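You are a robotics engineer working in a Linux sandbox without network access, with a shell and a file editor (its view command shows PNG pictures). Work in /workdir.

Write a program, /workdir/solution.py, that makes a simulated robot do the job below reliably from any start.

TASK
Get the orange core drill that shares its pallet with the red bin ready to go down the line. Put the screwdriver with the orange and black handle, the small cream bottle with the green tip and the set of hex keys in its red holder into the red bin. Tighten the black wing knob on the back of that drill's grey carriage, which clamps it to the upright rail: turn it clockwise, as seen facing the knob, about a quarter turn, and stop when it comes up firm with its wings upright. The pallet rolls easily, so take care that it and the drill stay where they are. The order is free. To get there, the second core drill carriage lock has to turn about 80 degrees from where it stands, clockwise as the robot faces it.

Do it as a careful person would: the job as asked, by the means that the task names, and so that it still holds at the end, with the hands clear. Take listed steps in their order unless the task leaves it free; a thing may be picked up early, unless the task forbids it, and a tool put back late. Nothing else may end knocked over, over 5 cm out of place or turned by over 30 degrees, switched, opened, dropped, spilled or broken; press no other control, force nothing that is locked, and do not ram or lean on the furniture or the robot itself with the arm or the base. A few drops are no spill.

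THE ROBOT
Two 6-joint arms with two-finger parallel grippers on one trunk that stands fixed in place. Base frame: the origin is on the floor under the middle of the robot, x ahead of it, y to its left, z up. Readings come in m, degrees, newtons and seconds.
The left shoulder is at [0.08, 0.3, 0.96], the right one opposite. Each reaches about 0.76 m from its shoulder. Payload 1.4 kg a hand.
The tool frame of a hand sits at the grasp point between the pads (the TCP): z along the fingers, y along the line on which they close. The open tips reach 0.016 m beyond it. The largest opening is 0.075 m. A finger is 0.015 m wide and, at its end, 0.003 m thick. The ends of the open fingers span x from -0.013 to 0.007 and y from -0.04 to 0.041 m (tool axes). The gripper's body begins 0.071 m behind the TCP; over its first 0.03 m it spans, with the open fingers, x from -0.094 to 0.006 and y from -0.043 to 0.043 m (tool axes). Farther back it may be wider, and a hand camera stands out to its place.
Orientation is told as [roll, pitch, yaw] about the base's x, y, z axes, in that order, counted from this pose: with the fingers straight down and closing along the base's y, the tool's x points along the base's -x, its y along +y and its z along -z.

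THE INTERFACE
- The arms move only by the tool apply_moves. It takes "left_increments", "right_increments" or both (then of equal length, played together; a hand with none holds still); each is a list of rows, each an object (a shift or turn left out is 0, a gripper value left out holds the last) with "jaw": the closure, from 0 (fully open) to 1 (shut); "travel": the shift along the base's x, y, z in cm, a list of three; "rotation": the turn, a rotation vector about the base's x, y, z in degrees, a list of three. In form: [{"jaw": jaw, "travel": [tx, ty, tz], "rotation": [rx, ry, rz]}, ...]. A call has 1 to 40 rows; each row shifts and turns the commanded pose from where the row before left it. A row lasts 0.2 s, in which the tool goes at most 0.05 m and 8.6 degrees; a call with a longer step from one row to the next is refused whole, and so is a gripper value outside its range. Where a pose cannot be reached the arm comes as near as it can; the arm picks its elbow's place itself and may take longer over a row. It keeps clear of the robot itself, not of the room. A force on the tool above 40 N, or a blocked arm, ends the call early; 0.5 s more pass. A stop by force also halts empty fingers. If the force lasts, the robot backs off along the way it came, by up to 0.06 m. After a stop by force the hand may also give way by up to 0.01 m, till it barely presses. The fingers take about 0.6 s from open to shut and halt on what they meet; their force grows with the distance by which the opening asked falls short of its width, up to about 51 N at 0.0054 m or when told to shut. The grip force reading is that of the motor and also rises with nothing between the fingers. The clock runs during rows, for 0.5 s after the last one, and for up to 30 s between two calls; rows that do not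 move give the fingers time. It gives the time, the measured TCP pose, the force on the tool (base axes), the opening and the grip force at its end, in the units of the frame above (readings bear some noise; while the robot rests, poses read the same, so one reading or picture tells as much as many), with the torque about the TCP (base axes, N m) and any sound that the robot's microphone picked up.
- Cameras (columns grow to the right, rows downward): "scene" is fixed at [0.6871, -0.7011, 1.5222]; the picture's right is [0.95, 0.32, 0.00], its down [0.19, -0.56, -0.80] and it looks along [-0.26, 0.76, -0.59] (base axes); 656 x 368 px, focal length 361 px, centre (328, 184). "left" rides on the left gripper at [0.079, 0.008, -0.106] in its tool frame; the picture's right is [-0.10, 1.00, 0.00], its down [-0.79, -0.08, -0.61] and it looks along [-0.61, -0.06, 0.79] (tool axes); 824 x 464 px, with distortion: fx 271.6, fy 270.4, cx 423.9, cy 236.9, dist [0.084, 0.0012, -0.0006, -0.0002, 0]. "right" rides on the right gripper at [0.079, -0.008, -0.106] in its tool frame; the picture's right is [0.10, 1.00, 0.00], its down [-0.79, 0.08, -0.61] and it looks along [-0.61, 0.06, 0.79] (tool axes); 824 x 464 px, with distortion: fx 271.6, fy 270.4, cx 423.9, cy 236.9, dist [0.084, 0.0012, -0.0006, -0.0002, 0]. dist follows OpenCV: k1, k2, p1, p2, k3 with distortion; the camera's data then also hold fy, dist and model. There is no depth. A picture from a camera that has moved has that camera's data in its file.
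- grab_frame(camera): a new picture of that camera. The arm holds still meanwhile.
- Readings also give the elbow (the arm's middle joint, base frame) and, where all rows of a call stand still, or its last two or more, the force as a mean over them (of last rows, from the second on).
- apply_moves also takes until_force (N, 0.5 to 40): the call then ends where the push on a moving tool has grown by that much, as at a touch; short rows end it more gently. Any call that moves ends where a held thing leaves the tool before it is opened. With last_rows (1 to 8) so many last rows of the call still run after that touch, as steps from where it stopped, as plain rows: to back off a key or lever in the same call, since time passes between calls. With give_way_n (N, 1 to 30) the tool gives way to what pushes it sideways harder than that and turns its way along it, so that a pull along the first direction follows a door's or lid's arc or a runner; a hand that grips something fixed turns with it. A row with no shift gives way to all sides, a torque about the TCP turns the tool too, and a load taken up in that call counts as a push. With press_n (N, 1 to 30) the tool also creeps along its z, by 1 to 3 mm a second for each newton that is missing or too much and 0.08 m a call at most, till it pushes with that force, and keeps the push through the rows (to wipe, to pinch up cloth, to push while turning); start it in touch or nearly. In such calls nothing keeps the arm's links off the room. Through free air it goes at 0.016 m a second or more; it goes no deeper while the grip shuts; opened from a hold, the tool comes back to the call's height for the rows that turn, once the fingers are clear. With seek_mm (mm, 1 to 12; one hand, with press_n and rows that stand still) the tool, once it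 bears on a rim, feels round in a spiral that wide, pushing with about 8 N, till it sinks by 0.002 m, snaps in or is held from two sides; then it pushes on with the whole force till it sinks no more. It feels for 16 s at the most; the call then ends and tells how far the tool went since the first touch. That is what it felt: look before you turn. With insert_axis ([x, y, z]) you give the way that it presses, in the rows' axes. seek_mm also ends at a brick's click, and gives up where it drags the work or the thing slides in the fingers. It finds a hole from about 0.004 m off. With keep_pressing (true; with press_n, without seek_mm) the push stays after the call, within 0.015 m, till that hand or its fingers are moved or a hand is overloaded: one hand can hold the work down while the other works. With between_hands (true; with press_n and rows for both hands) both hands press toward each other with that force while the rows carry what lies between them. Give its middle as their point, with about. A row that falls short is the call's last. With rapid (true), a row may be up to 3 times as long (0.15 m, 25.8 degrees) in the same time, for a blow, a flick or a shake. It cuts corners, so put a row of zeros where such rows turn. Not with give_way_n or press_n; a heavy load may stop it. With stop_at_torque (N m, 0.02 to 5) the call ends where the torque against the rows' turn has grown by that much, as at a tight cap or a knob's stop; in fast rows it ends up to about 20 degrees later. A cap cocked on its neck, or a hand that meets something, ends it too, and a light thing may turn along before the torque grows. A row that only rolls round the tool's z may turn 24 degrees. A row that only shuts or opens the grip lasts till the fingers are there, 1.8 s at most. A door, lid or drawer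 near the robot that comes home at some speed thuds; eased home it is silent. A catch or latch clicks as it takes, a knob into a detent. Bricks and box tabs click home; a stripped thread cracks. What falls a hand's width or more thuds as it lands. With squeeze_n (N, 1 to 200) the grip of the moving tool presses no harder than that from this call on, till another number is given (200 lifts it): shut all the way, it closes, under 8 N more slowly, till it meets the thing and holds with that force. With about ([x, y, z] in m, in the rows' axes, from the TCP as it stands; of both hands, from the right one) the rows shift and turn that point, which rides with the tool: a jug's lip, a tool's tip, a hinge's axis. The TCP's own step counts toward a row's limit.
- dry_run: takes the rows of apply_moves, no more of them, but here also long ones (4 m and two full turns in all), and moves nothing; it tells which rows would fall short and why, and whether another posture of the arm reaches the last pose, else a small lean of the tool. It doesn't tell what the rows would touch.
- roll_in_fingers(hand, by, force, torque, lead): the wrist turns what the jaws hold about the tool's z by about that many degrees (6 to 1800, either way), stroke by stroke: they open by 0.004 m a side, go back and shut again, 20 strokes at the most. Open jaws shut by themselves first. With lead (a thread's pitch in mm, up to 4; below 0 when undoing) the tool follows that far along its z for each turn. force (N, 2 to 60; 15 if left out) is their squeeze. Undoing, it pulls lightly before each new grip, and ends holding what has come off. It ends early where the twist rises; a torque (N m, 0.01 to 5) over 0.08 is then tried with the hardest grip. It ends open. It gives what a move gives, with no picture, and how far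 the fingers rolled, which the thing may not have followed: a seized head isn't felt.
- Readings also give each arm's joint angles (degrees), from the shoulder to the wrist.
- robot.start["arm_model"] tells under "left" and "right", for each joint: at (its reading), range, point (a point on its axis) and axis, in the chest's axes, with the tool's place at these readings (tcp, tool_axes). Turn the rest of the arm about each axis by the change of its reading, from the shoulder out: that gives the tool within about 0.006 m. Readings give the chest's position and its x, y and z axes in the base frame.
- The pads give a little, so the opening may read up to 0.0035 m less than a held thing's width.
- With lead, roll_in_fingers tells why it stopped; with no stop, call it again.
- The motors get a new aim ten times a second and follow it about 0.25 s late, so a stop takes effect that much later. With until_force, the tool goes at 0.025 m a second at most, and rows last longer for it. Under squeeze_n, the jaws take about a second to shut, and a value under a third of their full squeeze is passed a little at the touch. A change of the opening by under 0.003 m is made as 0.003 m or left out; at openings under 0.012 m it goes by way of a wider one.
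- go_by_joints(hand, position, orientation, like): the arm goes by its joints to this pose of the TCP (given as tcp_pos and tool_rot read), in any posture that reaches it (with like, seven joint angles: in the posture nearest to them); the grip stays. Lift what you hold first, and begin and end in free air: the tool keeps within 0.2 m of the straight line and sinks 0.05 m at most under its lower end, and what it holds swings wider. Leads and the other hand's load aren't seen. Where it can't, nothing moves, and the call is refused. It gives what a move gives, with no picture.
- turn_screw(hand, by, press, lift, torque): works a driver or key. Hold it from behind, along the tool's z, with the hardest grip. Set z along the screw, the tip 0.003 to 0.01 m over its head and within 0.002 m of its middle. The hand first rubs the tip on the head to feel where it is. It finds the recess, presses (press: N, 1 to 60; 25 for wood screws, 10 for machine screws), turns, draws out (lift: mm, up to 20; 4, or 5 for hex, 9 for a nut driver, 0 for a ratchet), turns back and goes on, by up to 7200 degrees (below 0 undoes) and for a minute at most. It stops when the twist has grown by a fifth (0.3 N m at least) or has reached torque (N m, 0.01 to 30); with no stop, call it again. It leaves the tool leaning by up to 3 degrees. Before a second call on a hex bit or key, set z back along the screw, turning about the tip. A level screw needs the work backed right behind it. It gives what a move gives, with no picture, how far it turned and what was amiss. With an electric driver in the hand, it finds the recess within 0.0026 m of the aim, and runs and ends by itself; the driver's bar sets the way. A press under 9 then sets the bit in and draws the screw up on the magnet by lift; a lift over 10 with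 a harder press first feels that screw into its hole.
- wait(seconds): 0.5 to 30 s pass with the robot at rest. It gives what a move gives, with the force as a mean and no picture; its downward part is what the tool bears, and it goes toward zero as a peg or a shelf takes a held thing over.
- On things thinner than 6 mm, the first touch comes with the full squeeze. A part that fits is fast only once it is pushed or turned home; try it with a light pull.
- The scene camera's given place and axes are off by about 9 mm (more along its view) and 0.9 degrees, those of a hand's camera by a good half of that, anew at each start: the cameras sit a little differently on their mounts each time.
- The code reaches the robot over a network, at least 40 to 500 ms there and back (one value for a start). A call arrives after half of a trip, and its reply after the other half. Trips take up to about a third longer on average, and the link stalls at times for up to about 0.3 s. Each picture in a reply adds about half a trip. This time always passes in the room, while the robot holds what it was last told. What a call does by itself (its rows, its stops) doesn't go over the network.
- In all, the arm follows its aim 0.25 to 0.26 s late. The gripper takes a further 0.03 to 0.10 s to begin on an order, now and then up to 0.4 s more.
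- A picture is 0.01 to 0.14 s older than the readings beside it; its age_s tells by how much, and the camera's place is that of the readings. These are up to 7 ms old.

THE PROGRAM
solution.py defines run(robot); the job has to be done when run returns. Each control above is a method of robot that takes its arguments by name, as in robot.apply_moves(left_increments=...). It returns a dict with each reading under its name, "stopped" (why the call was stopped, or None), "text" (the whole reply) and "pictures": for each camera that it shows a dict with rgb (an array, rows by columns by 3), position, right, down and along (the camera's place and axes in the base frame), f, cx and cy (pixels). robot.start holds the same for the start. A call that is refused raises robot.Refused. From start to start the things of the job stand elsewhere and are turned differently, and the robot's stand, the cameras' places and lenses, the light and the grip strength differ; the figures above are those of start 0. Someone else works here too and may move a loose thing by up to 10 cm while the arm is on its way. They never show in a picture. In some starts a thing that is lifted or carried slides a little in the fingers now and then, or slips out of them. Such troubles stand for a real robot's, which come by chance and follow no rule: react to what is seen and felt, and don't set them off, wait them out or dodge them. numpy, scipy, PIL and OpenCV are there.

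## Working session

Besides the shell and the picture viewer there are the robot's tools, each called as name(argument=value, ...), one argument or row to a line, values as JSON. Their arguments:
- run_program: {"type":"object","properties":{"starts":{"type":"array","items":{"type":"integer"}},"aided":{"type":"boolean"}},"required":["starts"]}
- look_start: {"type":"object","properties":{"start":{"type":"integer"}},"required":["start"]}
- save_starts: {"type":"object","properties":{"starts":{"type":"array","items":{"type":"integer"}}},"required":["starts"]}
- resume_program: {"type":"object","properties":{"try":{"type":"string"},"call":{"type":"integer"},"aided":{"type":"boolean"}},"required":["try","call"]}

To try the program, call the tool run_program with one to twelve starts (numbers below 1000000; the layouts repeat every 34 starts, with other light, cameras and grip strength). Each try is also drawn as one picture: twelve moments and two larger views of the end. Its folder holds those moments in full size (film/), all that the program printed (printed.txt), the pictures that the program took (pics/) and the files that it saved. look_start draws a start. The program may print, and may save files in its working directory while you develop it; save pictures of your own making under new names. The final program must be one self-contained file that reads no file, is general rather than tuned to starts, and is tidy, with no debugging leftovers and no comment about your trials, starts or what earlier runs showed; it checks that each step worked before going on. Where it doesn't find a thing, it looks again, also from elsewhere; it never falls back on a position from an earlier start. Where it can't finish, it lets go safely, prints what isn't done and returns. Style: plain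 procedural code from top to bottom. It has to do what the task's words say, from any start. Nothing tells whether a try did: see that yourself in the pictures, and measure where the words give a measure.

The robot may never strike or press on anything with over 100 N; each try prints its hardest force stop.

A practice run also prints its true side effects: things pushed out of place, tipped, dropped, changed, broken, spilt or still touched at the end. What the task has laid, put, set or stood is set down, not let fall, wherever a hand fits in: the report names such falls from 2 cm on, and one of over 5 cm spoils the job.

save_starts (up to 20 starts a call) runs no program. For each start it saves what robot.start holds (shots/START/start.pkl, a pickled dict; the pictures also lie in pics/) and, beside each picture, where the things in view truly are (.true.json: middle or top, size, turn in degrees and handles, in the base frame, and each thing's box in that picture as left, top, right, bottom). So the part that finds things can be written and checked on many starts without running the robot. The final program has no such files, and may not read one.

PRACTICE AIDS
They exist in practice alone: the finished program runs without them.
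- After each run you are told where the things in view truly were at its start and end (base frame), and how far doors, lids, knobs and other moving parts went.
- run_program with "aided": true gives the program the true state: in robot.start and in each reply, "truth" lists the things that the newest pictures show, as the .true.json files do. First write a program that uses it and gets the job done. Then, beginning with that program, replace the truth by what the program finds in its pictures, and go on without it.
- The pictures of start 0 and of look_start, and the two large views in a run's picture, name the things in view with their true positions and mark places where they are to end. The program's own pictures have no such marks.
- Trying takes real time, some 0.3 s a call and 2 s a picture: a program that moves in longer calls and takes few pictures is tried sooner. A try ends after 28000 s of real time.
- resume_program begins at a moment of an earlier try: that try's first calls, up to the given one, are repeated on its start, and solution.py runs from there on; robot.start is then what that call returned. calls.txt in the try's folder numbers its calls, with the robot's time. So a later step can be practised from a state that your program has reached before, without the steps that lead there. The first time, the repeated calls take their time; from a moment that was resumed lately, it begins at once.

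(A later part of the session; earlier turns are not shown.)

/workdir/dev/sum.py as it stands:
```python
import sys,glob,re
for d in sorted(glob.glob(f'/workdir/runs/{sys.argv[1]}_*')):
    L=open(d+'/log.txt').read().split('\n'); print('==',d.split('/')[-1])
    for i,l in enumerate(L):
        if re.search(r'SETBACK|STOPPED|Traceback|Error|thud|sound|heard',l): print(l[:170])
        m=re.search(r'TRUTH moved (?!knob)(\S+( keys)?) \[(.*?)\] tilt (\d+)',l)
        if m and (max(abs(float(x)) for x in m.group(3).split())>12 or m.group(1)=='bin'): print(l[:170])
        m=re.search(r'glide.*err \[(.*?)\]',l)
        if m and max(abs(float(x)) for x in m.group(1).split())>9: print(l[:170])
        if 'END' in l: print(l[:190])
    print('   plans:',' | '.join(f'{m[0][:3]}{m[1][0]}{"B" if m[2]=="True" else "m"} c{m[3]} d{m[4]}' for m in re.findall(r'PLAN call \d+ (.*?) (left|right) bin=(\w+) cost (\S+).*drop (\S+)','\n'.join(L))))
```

```bash
cd /workdir && python dev/sum.py 018 | head -80; ls runs | tail -20; cat runs/018_start77/log.txt | head -120
```

```text
== 018_start43
[  157]    TRUTH moved screwdriver [  8.   8. -13.] tilt 19 
[  190]   glide left [679.7  72.3 836.1] err [ 1.  -4.  19.5] 2.0 F [-17.4, 5.3, -0.4] w 36.0
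[  298] END bin -6,7,0 0.3 | knob -15,-1,-0 3.1 | bott -3,8,-0 | hex  -7,10,-6 -1.1 | scre -4,2,-3 0.0 real 735 cpu 70 views 35
   plans: scrrB c6.3 d10 | scrrB c4.9 d9 | hexlm c21.2 d2 | hexlm c5.4 d2 | hexlB c4.3 d9 | hexlB c3.1 d11 | botrB c2.7 d2 | botrB c1.6 d2
== 018_start45
[  181]    TRUTH moved screwdriver [  2.   4. -18.] tilt 0 
[  324] END bin 6,2,0 -1.1 | knob 2,2,-2 -2.3 | bott 3,-0,-0 | hex  6,-2,-6 -2.2 | scre 6,-0,-1 0.6 real 759 cpu 72 views 35
   plans: scrrB c11.0 d10 | scrrB c5.0 d10 | hexrm c14.3 d2 | hexrm c7.8 d2 | hexrB c6.1 d14 | hexrB c4.5 d14 | botlB c2.3 d2 | botlB c1.4 d2
== 018_start55
[  167]    STOPPED stopped in row 6 (left hand): the held thing left the tool; the commanded pose is now the measured one
[  167] SETBACK call 64 the screwdriver slipped out
[  272]    TRUTH moved screwdriver [ -4.  13. -14.] tilt 0 
[  417] END bin -0,-1,0 0.5 | knob -6,-1,1 1.4 | bott -3,4,-0 | hex  2,-2,-8 0.6 | scre -4,-2,-5 -0.4 real 974 cpu 96 views 47
   plans: scrlB c8.2 d10 | scrlB c6.5 d12 | scrlB c5.2 d14 | botrm c2.1 d1 | botrm c1.6 d1 | hexlB c9.5 d9 | hexlB c3.1 d10 | botlB c1.2 d2 | botlB c0.5 d2
== 018_start59
[  294] END bin -8,-5,0 -1.0 | knob -11,-5,1 -0.3 | bott -8,-6,-1 | hex  -11,-11,-5 1.7 | scre -14,-5,-4 -0.9 real 774 cpu 71 views 35
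   plans: scrrm c8.3 d1 | scrrm c6.8 d-0 | scrlB c5.2 d7 | scrlB c4.0 d8 | hexlB c9.6 d11 | hexlB c3.5 d10 | botlB c1.5 d2 | botlB c0.7 d2
== 018_start60
[  263] END bin -4,-0,0 -0.9 | knob -9,-1,-2 2.6 | bott -5,-2,-1 | hex  -7,-2,-9 -0.1 | scre -4,-6,-3 5.4 real 655 cpu 66 views 31
   plans: scrrB c7.2 d7 | scrrB c5.6 d5 | hexrB c8.2 d14 | hexrB c5.4 d14 | botrB c2.1 d2 | botrB c1.0 d2
== 018_start61
[  233]    STOPPED stopped in row 7 (right hand): the held thing left the tool; the commanded pose is now the measured one
[  233] SETBACK call 109 the hex keys slipped out
[  360]    STOPPED stopped in row 5 (left hand): the held thing left the tool; the commanded pose is now the measured one
[  360] SETBACK call 165 the hex keys slipped out
[  508] END bin -2,3,0 0.0 | knob -7,2,-1 4.8 | bott -3,0,-0 | hex  2,0,-4 -0.2 | scre -6,4,-5 -0.8 real 1208 cpu 144 views 63
   plans: scrrm c7.7 d0 | scrrm c6.9 d1 | scrlB c4.8 d6 | scrlB c3.7 d7 | hexrm c5.9 d2 | hexrm c6.8 d2 | hexrm c5.1 d2 | hexlB c3.5 d6 | hexlB c3.8 d10 | hexlB c2.6 d9 | botlB c1.6 d2 | botlB c0.8 d2
== 018_start62
[  199]    STOPPED stopped in row 8 (left hand): the held thing left the tool; the commanded pose is now the measured one
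[  199] SETBACK call 89 the hex keys slipped out
[  336] END bin -0,1,0 0.4 | knob -5,3,1 -0.2 | bott -2,4,-1 | hex  -5,2,-1 0.7 | scre 0,0,-4 -2.5 real 825 cpu 93 views 43
   plans: scrrB c10.3 d8 | scrrB c6.1 d9 | hexlB c8.8 d12 | hexlB c4.4 d3 | hexlB c1.8 d4 | botlB c2.5 d2 | botlB c1.5 d2
== 018_start63
[  323] END bin -13,-6,0 -0.7 | knob -16,-7,2 -0.1 | bott -15,-4,-1 | hex  -17,-6,-5 -1.5 | scre -14,-4,-2 -1.1 real 802 cpu 66 views 35
   plans: scrrm c10.4 d2 | scrrm c9.0 d0 | scrlB c9.1 d14 | scrlB c6.2 d14 | hexlB c5.8 d13 | hexlB c3.5 d11 | botlB c1.5 d2 | botlB c0.7 d2
== 018_start64
[  310] END bin -15,-1,0 -0.8 | knob -20,-2,-1 -2.0 | bott -17,-1,-2 | hex  -16,-3,-6 -0.4 | scre -20,-1,-4 -1.1 real 792 cpu 78 views 35
   plans: scrrB c5.5 d0 | scrrB c3.9 d5 | botlm c2.4 d1 | botlm c1.4 d1 | hexrB c10.3 d10 | hexrB c3.0 d9 | botlB c1.8 d2 | botlB c0.9 d2
== 018_start66
[  252]    STOPPED stopped in row 6 (left hand): the held thing left the tool; the commanded pose is now the measured one
[  252] SETBACK call 105 the bottle slipped out
[  363] END bin 5,0,0 -0.4 | knob -1,1,-3 -2.7 | bott 3,2,-1 | hex  4,7,-2 -1.8 | scre 5,3,-5 0.6 real 859 cpu 88 views 43
   plans: scrrB c10.1 d8 | scrrB c5.1 d9 | hexlB c5.2 d11 | hexlB c2.9 d9 | botlB c1.8 d2 | botlB c1.8 d2 | botlB c1.0 d2
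== 018_start67
[  148]    STOPPED stopped in row 5 (right hand): the held thing left the tool; the commanded pose is now the measured one
[  148] SETBACK call 64 the screwdriver slipped out
[  234]   glide right [549.6 105.3 835. ] err [ 3.1  1.8 11.4] 1.1 F [6.0, 3.8, 0.2] w 31.2
[  241]    TRUTH moved screwdriver [  4.  11. -13.] tilt 28 
[  301]    TRUTH moved hex keys [ 43. -42.   0.] tilt 0 
[  301]    TRUTH moved hex keys [ 13. -14.   0.] tilt 0 
[  301] SETBACK call 131 the place of the hex keys has changed
[  448] END bin -16,9,0 0.2 | knob -19,10,-0 0.8 | bott -17,10,-2 | hex  -19,9,1 -0.1 | scre -22,12,-5 -2.4 real 1064 cpu 126 views 59
   plans: scrrm c6.9 d0 | scrrB c7.0 d11 | scrrB c6.4 d12 | hexrm c12.2 d2 | hexrm c10.8 d2 | hexlB c4.1 d5 | hexlB c7.4 d8 | hexlB c3.8 d7 | botlB c2.3 d2 | botlB c1.0 d2
== 018_start77
[  157]    TRUTH moved screwdriver [ -2.   1. -17.] tilt 0 
[  172] SETBACK call 75 the place of the hex keys has changed
[  254]    STOPPED stopped in row 1 (left hand): the force on the tool passed its limit at 40 N (the readings are from after the stop); the commanded pose is now the meas
[  254] SETBACK call 107 the left arm was stopped
[  277]    STOPPED stopped in row 7 (left hand): the held thing left the tool; the commanded pose is now the measured one
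[  277] SETBACK call 119 the hex keys slipped out
[  466] END bin -6,10,0 -0.8 | knob -18,3,-1 1.4 | bott -10,3,0 | hex  -11,12,-9 -0.0 | scre -12,15,-4 -0.3 real 1087 cpu 141 views 60
   plans: scrlB c6.6 d14 | scrlB c5.8 d15 | hexlm c20.1 d2 | hexlm c21.5 d2 | hexlm c24.2 d2 | hexrm c20.3 d2 | hexrm c5.3 d2 | hexlB c4.5 d8 | hexlB c3.1 d9 | botrB c2.2 d2 | botrB c1.2 d2
017_start41
017_start42
017_start43
017_start46
017_start47
017_start50
017_start52
017_start55
018_start43
018_start45
018_start55
018_start59
018_start60
018_start61
018_start62
018_start63
018_start64
018_start66
018_start67
018_start77
[   10]   jaw left 0 -> 0.0
[   40]   jaw right 0 -> 0.0
[   58]   search bin 16 True
[   58]   search drill 16 True
[   58]   search knob 14 True
[   58]   search bottle 16 True
[   58]   search hex keys 16 True
[   58]   search screwdriver 16 True
[   58] survey [0, 1, 1, 3, 3, 5, 6, 6, 3, 7, 8, 8, 8, 8, 8, 8] bin -14,-0,0 0.8 | knob -18,2,-1 -0.2 | bott -16,-0,0 | hex  -15,0,0 -2.0 | scre -18,-0,1 -0.8 drill yaw -0.7
[   58]   fit left [ 0.5  0.9  0.2  1.5  0.7  0.1 -0.8 -0.3  1.5 -0.7 -1.   0.1  0.5  0.4  0.4  0.1 -0.9  0. ]
[   58]   fit right [-0.1 -0.   0.4  1.  -0.4 -0.1  0.4 -1.5  0.6 -0.8 -1.   0.3 -0.5 -0.4 -0.4 -0.4 -0.6 -0. ]
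[   89]   jaw right 36 -> 36.0
[   94] look 16 right links 6 play 0.7: bin -16,-1,0 -0.2 | knob -18,2,-1 -0.2 | bott -16,-0,0 | hex  -16,2,0 -1.0 | scre -18,-0,1 -0.8 
[   94]   knob knob -18,2,-3 0.6 true 90.0
[   98]   glide right [ 645.2  -43.4 1091.5] err [ 0.2  1.  -1.1] 0.2 F [-5.4, -4.0, -1.9] w 36.0
[   98] look 17 right links 6 play 0.7: bin -16,-1,0 -0.2 | knob -18,2,-3 0.6 | bott -16,-0,0 | hex  -16,2,0 -1.0 | scre -18,-0,1 -0.8 
[   98]   knob knob -18,2,-3 0.6 true 90.0
[  100]   glide right [ 680.   -44.1 1090.6] err [-0.3 -1.1 -0.8] 0.1 F [-6.8, -3.7, -0.8] w 36.0
[  102]   jaw right 0 -> 9.7
[  105]    TRUTH moved knob [0. 0. 0.] tilt None 112.9
[  107]    TRUTH moved knob [0. 0. 0.] tilt None 136.6
[  110]    TRUTH moved knob [0. 0. 0.] tilt None 161.3
[  111]    TRUTH moved knob [0. 0. 0.] tilt None 165.4
[  112]    TRUTH moved knob [0. 0. 0.] tilt None 169.4
[  114]    TRUTH moved knob [0. 0. 0.] tilt None 173.6
[  115]    TRUTH moved knob [0. 0. 0.] tilt None 177.8
[  116]    TRUTH moved knob [0. 0. 0.] tilt None 180.0
[  118]   jaw right 36 -> 35.9
[  120]   glide right [ 619.9  -39.3 1088.2] err [-0.5  1.8 -3.7] 0.3 F [6.2, 3.8, 1.1] w 35.9
[  120] look 18 right links 0 play 0.0: bin -16,-1,0 -0.2 | knob -18,2,-3 0.0 | bott -16,-0,0 | hex  -16,2,0 -1.0 | scre -18,-0,1 0.2 
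[  120]   knob knob -18,3,-2 1.4 true 180.0
[  120] PLAN call 51 screwdriver left bin=True cost 6.6 tilt 29 open 70 spot [512.4 132.9 752.7] drop 14
[  127]   jaw left 70 -> 69.8
[  131] look 19 left links 6 play 0.8: bin -16,-1,0 -0.2 | knob -18,3,-2 1.4 | bott -16,-0,0 | hex  -16,2,0 -1.0 | scre -17,1,1 0.6 
[  134]   glide left [ 454.3 -180.7  779.4] err [ 0.1  0.3 -1.1] 0.5 F [-0.5, -0.3, 2.2] w 69.8
[  134] look 20 left links 6 play 0.8: bin -16,-1,0 -0.2 | knob -18,3,-2 1.4 | bott -16,-0,0 | hex  -16,2,0 -1.0 | scre -16,2,1 -0.1 
[  136]   glide left [ 455.6 -180.3  739.4] err [0.9 0.9 0.5] 0.3 F [-3.3, 3.5, 1.4] w 69.8
[  138]   jaw left 0 -> 32.2
[  140]   glide left [ 457.1 -180.3  830.1] err [ 0.4  0.7 -3.2] 0.3 F [1.4, -2.3, -2.0] w 32.2
[  146] look 21 left links 6 play 0.9: bin -16,1,0 -0.4 | knob -18,3,-2 1.4 | bott -16,-0,0 | hex  -16,2,0 -1.0 | scre -15,4,7 3.6 grip [-33.7   0.   32.9]
[  146] PLAN call 62 screwdriver left bin=True cost 5.8 tilt 28 open 70 spot [511.1 133.7 754.3] drop 15
[  151]   glide left [477.4 164.5 840.3] err [-0.6 -1.2  0.8] 0.2 F [1.3, 0.3, -3.3] w 31.3
[  155]   glide left [477.4 164.5 765.3] err [ 6.8 -4.3  4.1] 1.9 F [1.2, 0.1, 1.9] w 31.5
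[  157]    TRUTH moved screwdriver [ -2.   1. -17.] tilt 0 
[  157]   jaw left 44 -> 44.5
[  158]   glide left [477.4 168.2 791.8] err [1.  0.9 2.3] 0.4 F [-1.1, 0.7, -1.7] w 44.5
[  160]   glide left [478.4 169.2 854.1] err [ 0.1  1.3 -0. ] 0.2 F [-0.6, -1.4, -2.9] w 44.5
[  160] look 22 left links 6 play 0.7: bin -15,1,0 -0.4 | knob -18,3,-1 1.4 | bott -15,0,0 | hex  -16,2,0 -1.0 | scre -18,2,-6 -1.1 
[  160] PLAN call 72 hex keys left bin=False cost 20.1 tilt 50 open 59 spot [525.  -93.9 735.6] drop 2
[  169]   jaw left 59 -> 59.4
[  172] look 23 left links 0 play 0.0: bin -11,-2,0 1.0 | knob -18,3,-1 1.4 | bott -10,0,0 | hex  LOST | scre -13,-1,-6 0.3 
[  172] SETBACK call 75 the place of the hex keys has changed
[  181]   jaw left 0 -> 0.0
[  181] look 24 left links 6 play 0.9: bin -15,1,0 -0.6 | knob -18,3,-1 1.4 | bott -15,1,0 | hex  LOST | scre -18,2,-6 -0.6 
[  185] look 25 left links 6 play 0.7: bin -14,-1,0 0.1 | knob -18,3,-1 1.4 | bott -16,2,0 | hex  LOST | scre -17,2,-6 -0.9 
[  190] look 26 left links 6 play 1.0: bin -15,-1,0 -0.3 | knob -18,3,-1 1.4 | bott -16,1,0 | hex  LOST | scre -19,1,-6 -1.3 
[  196] look 27 left links 6 play 0.7: bin -15,-1,0 -0.6 | knob -18,3,-1 1.4 | bott -15,-0,0 | hex  LOST | scre -18,2,-5 -0.9 
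[  199] look 28 left links 6 play 0.5: bin -15,0,0 -1.1 | knob -18,3,-1 1.4 | bott -17,0,0 | hex  LOST | scre -17,2,-6 -0.8 
[  210]   jaw right 0 -> 0.0
[  210] look 29 right links 6 play 1.0: bin -15,0,0 -1.1 | knob -18,3,-1 1.4 | bott -18,-1,0 | hex  LOST | scre -17,2,-6 -0.8 
[  213] look 30 right links 6 play 0.7: bin -15,-1,0 0.6 | knob -18,3,-1 1.4 | bott -17,-1,0 | hex  LOST | scre -18,3,-4 0.8 
[  217] look 31 right links 6 play 0.6: bin -13,0,0 -0.2 | knob -18,3,-1 1.4 | bott -17,-1,0 | hex  LOST | scre -18,5,-5 -0.7 
[  223] look 32 right links 6 play 0.9: bin -12,-5,0 -0.6 | knob -18,3,-1 1.4 | bott -17,-1,0 | hex  LOST | scre -17,2,-4 -1.1 
[  226] look 33 right links 6 play 1.0: bin -11,-5,0 0.7 | knob -18,3,-1 1.4 | bott -18,0,0 | hex  LOST | scre -18,1,-4 -0.1 
[  226]   search hex keys 10 True
[  226] PLAN call 98 hex keys left bin=False cost 21.5 tilt 49 open 57 spot [ 498.9 -104.1  735.9] drop 2
[  241]   jaw left 57 -> 57.3
[  246] look 34 left links 1 play 0.2: bin -14,-3,0 0.2 | knob -18,3,-1 1.4 | bott -13,-0,0 | hex  -11,-2,0 -0.6 | scre -20,3,-4 -0.7 
[  249]   glide left [669.4  70.4 782.5] err [-1.9  0.7 -3.3] 0.3 F [-8.3, 1.8, 1.6] w 57.3
[  249] look 35 left links 0 play 0.0: bin -12,-2,0 0.8 | knob -18,3,-1 1.4 | bott -11,-1,0 | hex  -10,-2,0 -1.4 | scre -19,4,-4 -0.1 
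[  254]    STOPPED stopped in row 1 (left hand): the force on the tool passed its limit at 40 N (the readings are from after the stop); the commanded pose is now the measured one
[  254] SETBACK call 107 the left arm was stopped
[  257] PLAN call 108 hex keys left bin=False cost 24.2 tilt 50 open 60 spot [501.4 -56.1 735.5] drop 2
[  264]   jaw left 60 -> 60.3
[  265] look 36 left links 2 play 0.1: bin -13,-3,0 -0.5 | knob -18,3,-1 1.4 | bott -12,-2,0 | hex  -10,-4,0 -1.6 | scre -20,4,-4 -0.4 
[  268]   glide left [670.6  67.7 782.9] err [-1.5 -0.3 -3.5] 0.6 F [2.7, -0.5, 1.4] w 60.3
[  268] look 37 left links 1 play 0.5: bin -13,-3,0 -0.3 | knob -18,3,-1 1.4 | bott -12,-3,0 | hex  -11,-5,0 -1.8 | scre -19,4,-4 -0.2 
[  273]   glide left [676.4  68.9 744.5] err [ 2.  -0.1  0.9] 0.3 F [7.9, -2.0, -1.1] w 60.2
[  275]    TRUTH moved hex keys [ 5. -3.  3.] tilt 9 
[  275]   jaw left 0 -> 36.7
[  277]    STOPPED stopped in row 7 (left hand): the held thing left the tool; the commanded pose is now the measured one
[  277] SETBACK call 119 the hex keys slipped out
[  284] look 38 left links 6 play 0.8: bin -14,-0,0 0.3 | knob -18,3,-1 1.4 | bott -14,-2,0 | hex  LOST | scre -20,4,-3 -0.4 
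[  288] look 39 left links 6 play 0.7: bin -13,-1,0 -0.9 | knob -18,3,-1 1.4 | bott -14,-2,0 | hex  LOST | scre -17,1,-4 -0.6 
[  291] look 40 left links 6 play 0.9: bin -16,-1,0 -0.9 | knob -18,3,-1 1.4 | bott -16,-0,0 | hex  LOST | scre -19,1,-4 0.5 
[  297] look 41 left links 6 play 0.8: bin -15,-1,0 -1.0 | knob -18,3,-1 1.4 | bott -16,-0,0 | hex  LOST | scre -18,1,-4 0.6 
[  301] look 42 left links 6 play 0.6: bin -14,0,0 -0.2 | knob -18,3,-1 1.4 | bott -17,-0,0 | hex  LOST | scre -17,2,-6 0.8 
[  309] look 43 right links 6 play 0.9: bin -13,-2,0 -0.2 | knob -18,3,-1 1.4 | bott -17,-1,0 | hex  LOST | scre -15,-0,-6 0.9 
[  312] look 44 right links 6 play 1.0: bin -13,-1,0 0.5 | knob -18,3,-1 1.4 | bott -17,-1,0 | hex  LOST | scre -17,2,-5 1.3 
[  317] look 45 right links 6 play 0.8: bin -15,-0,0 -1.5 | knob -18,3,-1 1.4 | bott -17,-1,0 | hex  LOST | scre -20,5,-5 0.6 
[  323] look 46 right links 6 play 0.7: bin -12,-6,0 -1.2 | knob -18,3,-1 1.4 | bott -17,-1,0 | hex  LOST | scre -18,2,-3 0.8 
[  326] look 47 right links 6 play 1.2: bin -11,-4,0 -1.2 | knob -18,3,-1 1.4 | bott -18,0,0 | hex  LOST | scre -17,2,-4 0.1 
[  326]   search hex keys 10 True
[  326] PLAN call 142 hex keys right bin=False cost 20.3 tilt 50 open 71 spot [527.8 -77.7 735.9] drop 2
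[  338]   jaw right 71 -> 70.9
[  344] look 48 right links 2 play 0.6: bin -12,2,0 -1.4 | knob -18,3,-1 1.4 | bott -16,-3,0 | hex  -13,-1,0 -0.2 | scre -18,7,-4 -0.2 
[  347]   glide right [639.9   9.9 783.5] err [-1.5 -1.3 -3.1] 0.8 F [1.2, 0.9, -0.4] w 70.9
[  347] look 49 right links 0 play 0.0: bin -12,3,0 -1.7 | knob -18,3,-1 1.4 | bott -16,-4,0 | hex  -12,1,0 0.2 | scre -18,9,-4 -0.4 
[  351]   glide right [646.8   9.4 744.7] err [ 0.3 -0.1 -0.9] 0.3 F [-5.6, -1.8, 0.0] w 70.9
[  353]    TRUTH moved hex keys [10.  2.  3.] tilt 170 
[  353]   jaw right 0 -> 35.7
[  355]   glide right [648.1   8.8 833.7] err [-0.8 -1.9  4. ] 0.3 F [-3.7, -1.8, -3.8] w 35.7
[  361] look 50 right links 6 play 1.3: bin -12,2,0 -1.3 | knob -18,3,-1 1.4 | bott -15,-2,0 | hex  -18,2,1 -0.9 | scre -18,7,-4 -0.0 grip [-9.5 -0.  22.9]
[  361] PLAN call 153 hex keys right bin=False cost 5.3 tilt 49 open 71 spot [529.7 -75.8 735.5] drop 2
[  367]   glide right [510.2 -64.  820.3] err [-3.3  1.1 -3.2] 0.6 F [0.0, -0.5, -4.7] w 35.7
[  371]   glide right [510.2 -64.  745.3] err [-0.1 -0.2  6.6] 0.8 F [-9.5, -6.2, 5.7] w 35.7
[  374]    TRUTH moved hex keys [-2.  1. -9.] tilt 180 
[  374]   jaw right 49 -> 48.8
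[  376]   glide right [509.9 -63.7 782.9] err [-2.4  2.5 -5.2] 1.9 F [1.1, 1.0, -2.5] w 48.8
[  377]   glide right [507.5 -61.3 837.7] err [-1.3 -1.8 -2.1] 0.1 F [0.4, 0.6, -2.7] w 48.8
[  377] look 51 right links 6 play 1.0: bin -12,-0,0 -0.3 | knob -18,3,-1 1.4 | bott -15,-1,0 | hex  -15,0,0 -1.2 | scre -18,5,-4 1.0 
[  377] PLAN call 163 hex keys left bin=True cost 4.5 tilt 49 open 69 spot [523.1  91.3 745.4] drop 8
[  384]   jaw left 69 -> 68.6
[  388] look 52 left links 6 play 0.7: bin -12,-0,0 -0.3 | knob -18,3,-1 1.4 | bott -15,-1,0 | hex  -15,1,0 -1.1 | scre -18,5,-4 1.0 
[  391]   glide left [545.2 -84.2 778.7] err [-0.6  1.9 -2.4] 0.4 F [1.5, -0.5, 2.1] w 68.6
[  391] look 53 left links 6 play 0.7: bin -12,-0,0 -0.3 | knob -18,3,-1 1.4 | bott -14,-1,0 | hex  -15,1,0 -0.7 | scre -18,5,-4 1.0 
[  396]   glide left [545.1 -84.6 738.7] err [-0.5  1.6 -3.2] 0.4 F [-5.7, 4.8, 2.4] w 68.6
[  397]   jaw left 0 -> 35.7
[  400]   glide left [544.5 -83.6 825.4] err [ 1.5  0.4 -1.5] 0.3 F [0.3, 0.0, -3.8] w 35.7
[  404] look 54 left links 0 play 0.0: bin -10,1,0 -1.0 | knob -18,3,-1 1.4 | bott -12,0,0 | hex  -16,0,6 -0.1 | scre -16,5,-4 -0.5 grip [ 10.7   0.  -12.5]
```

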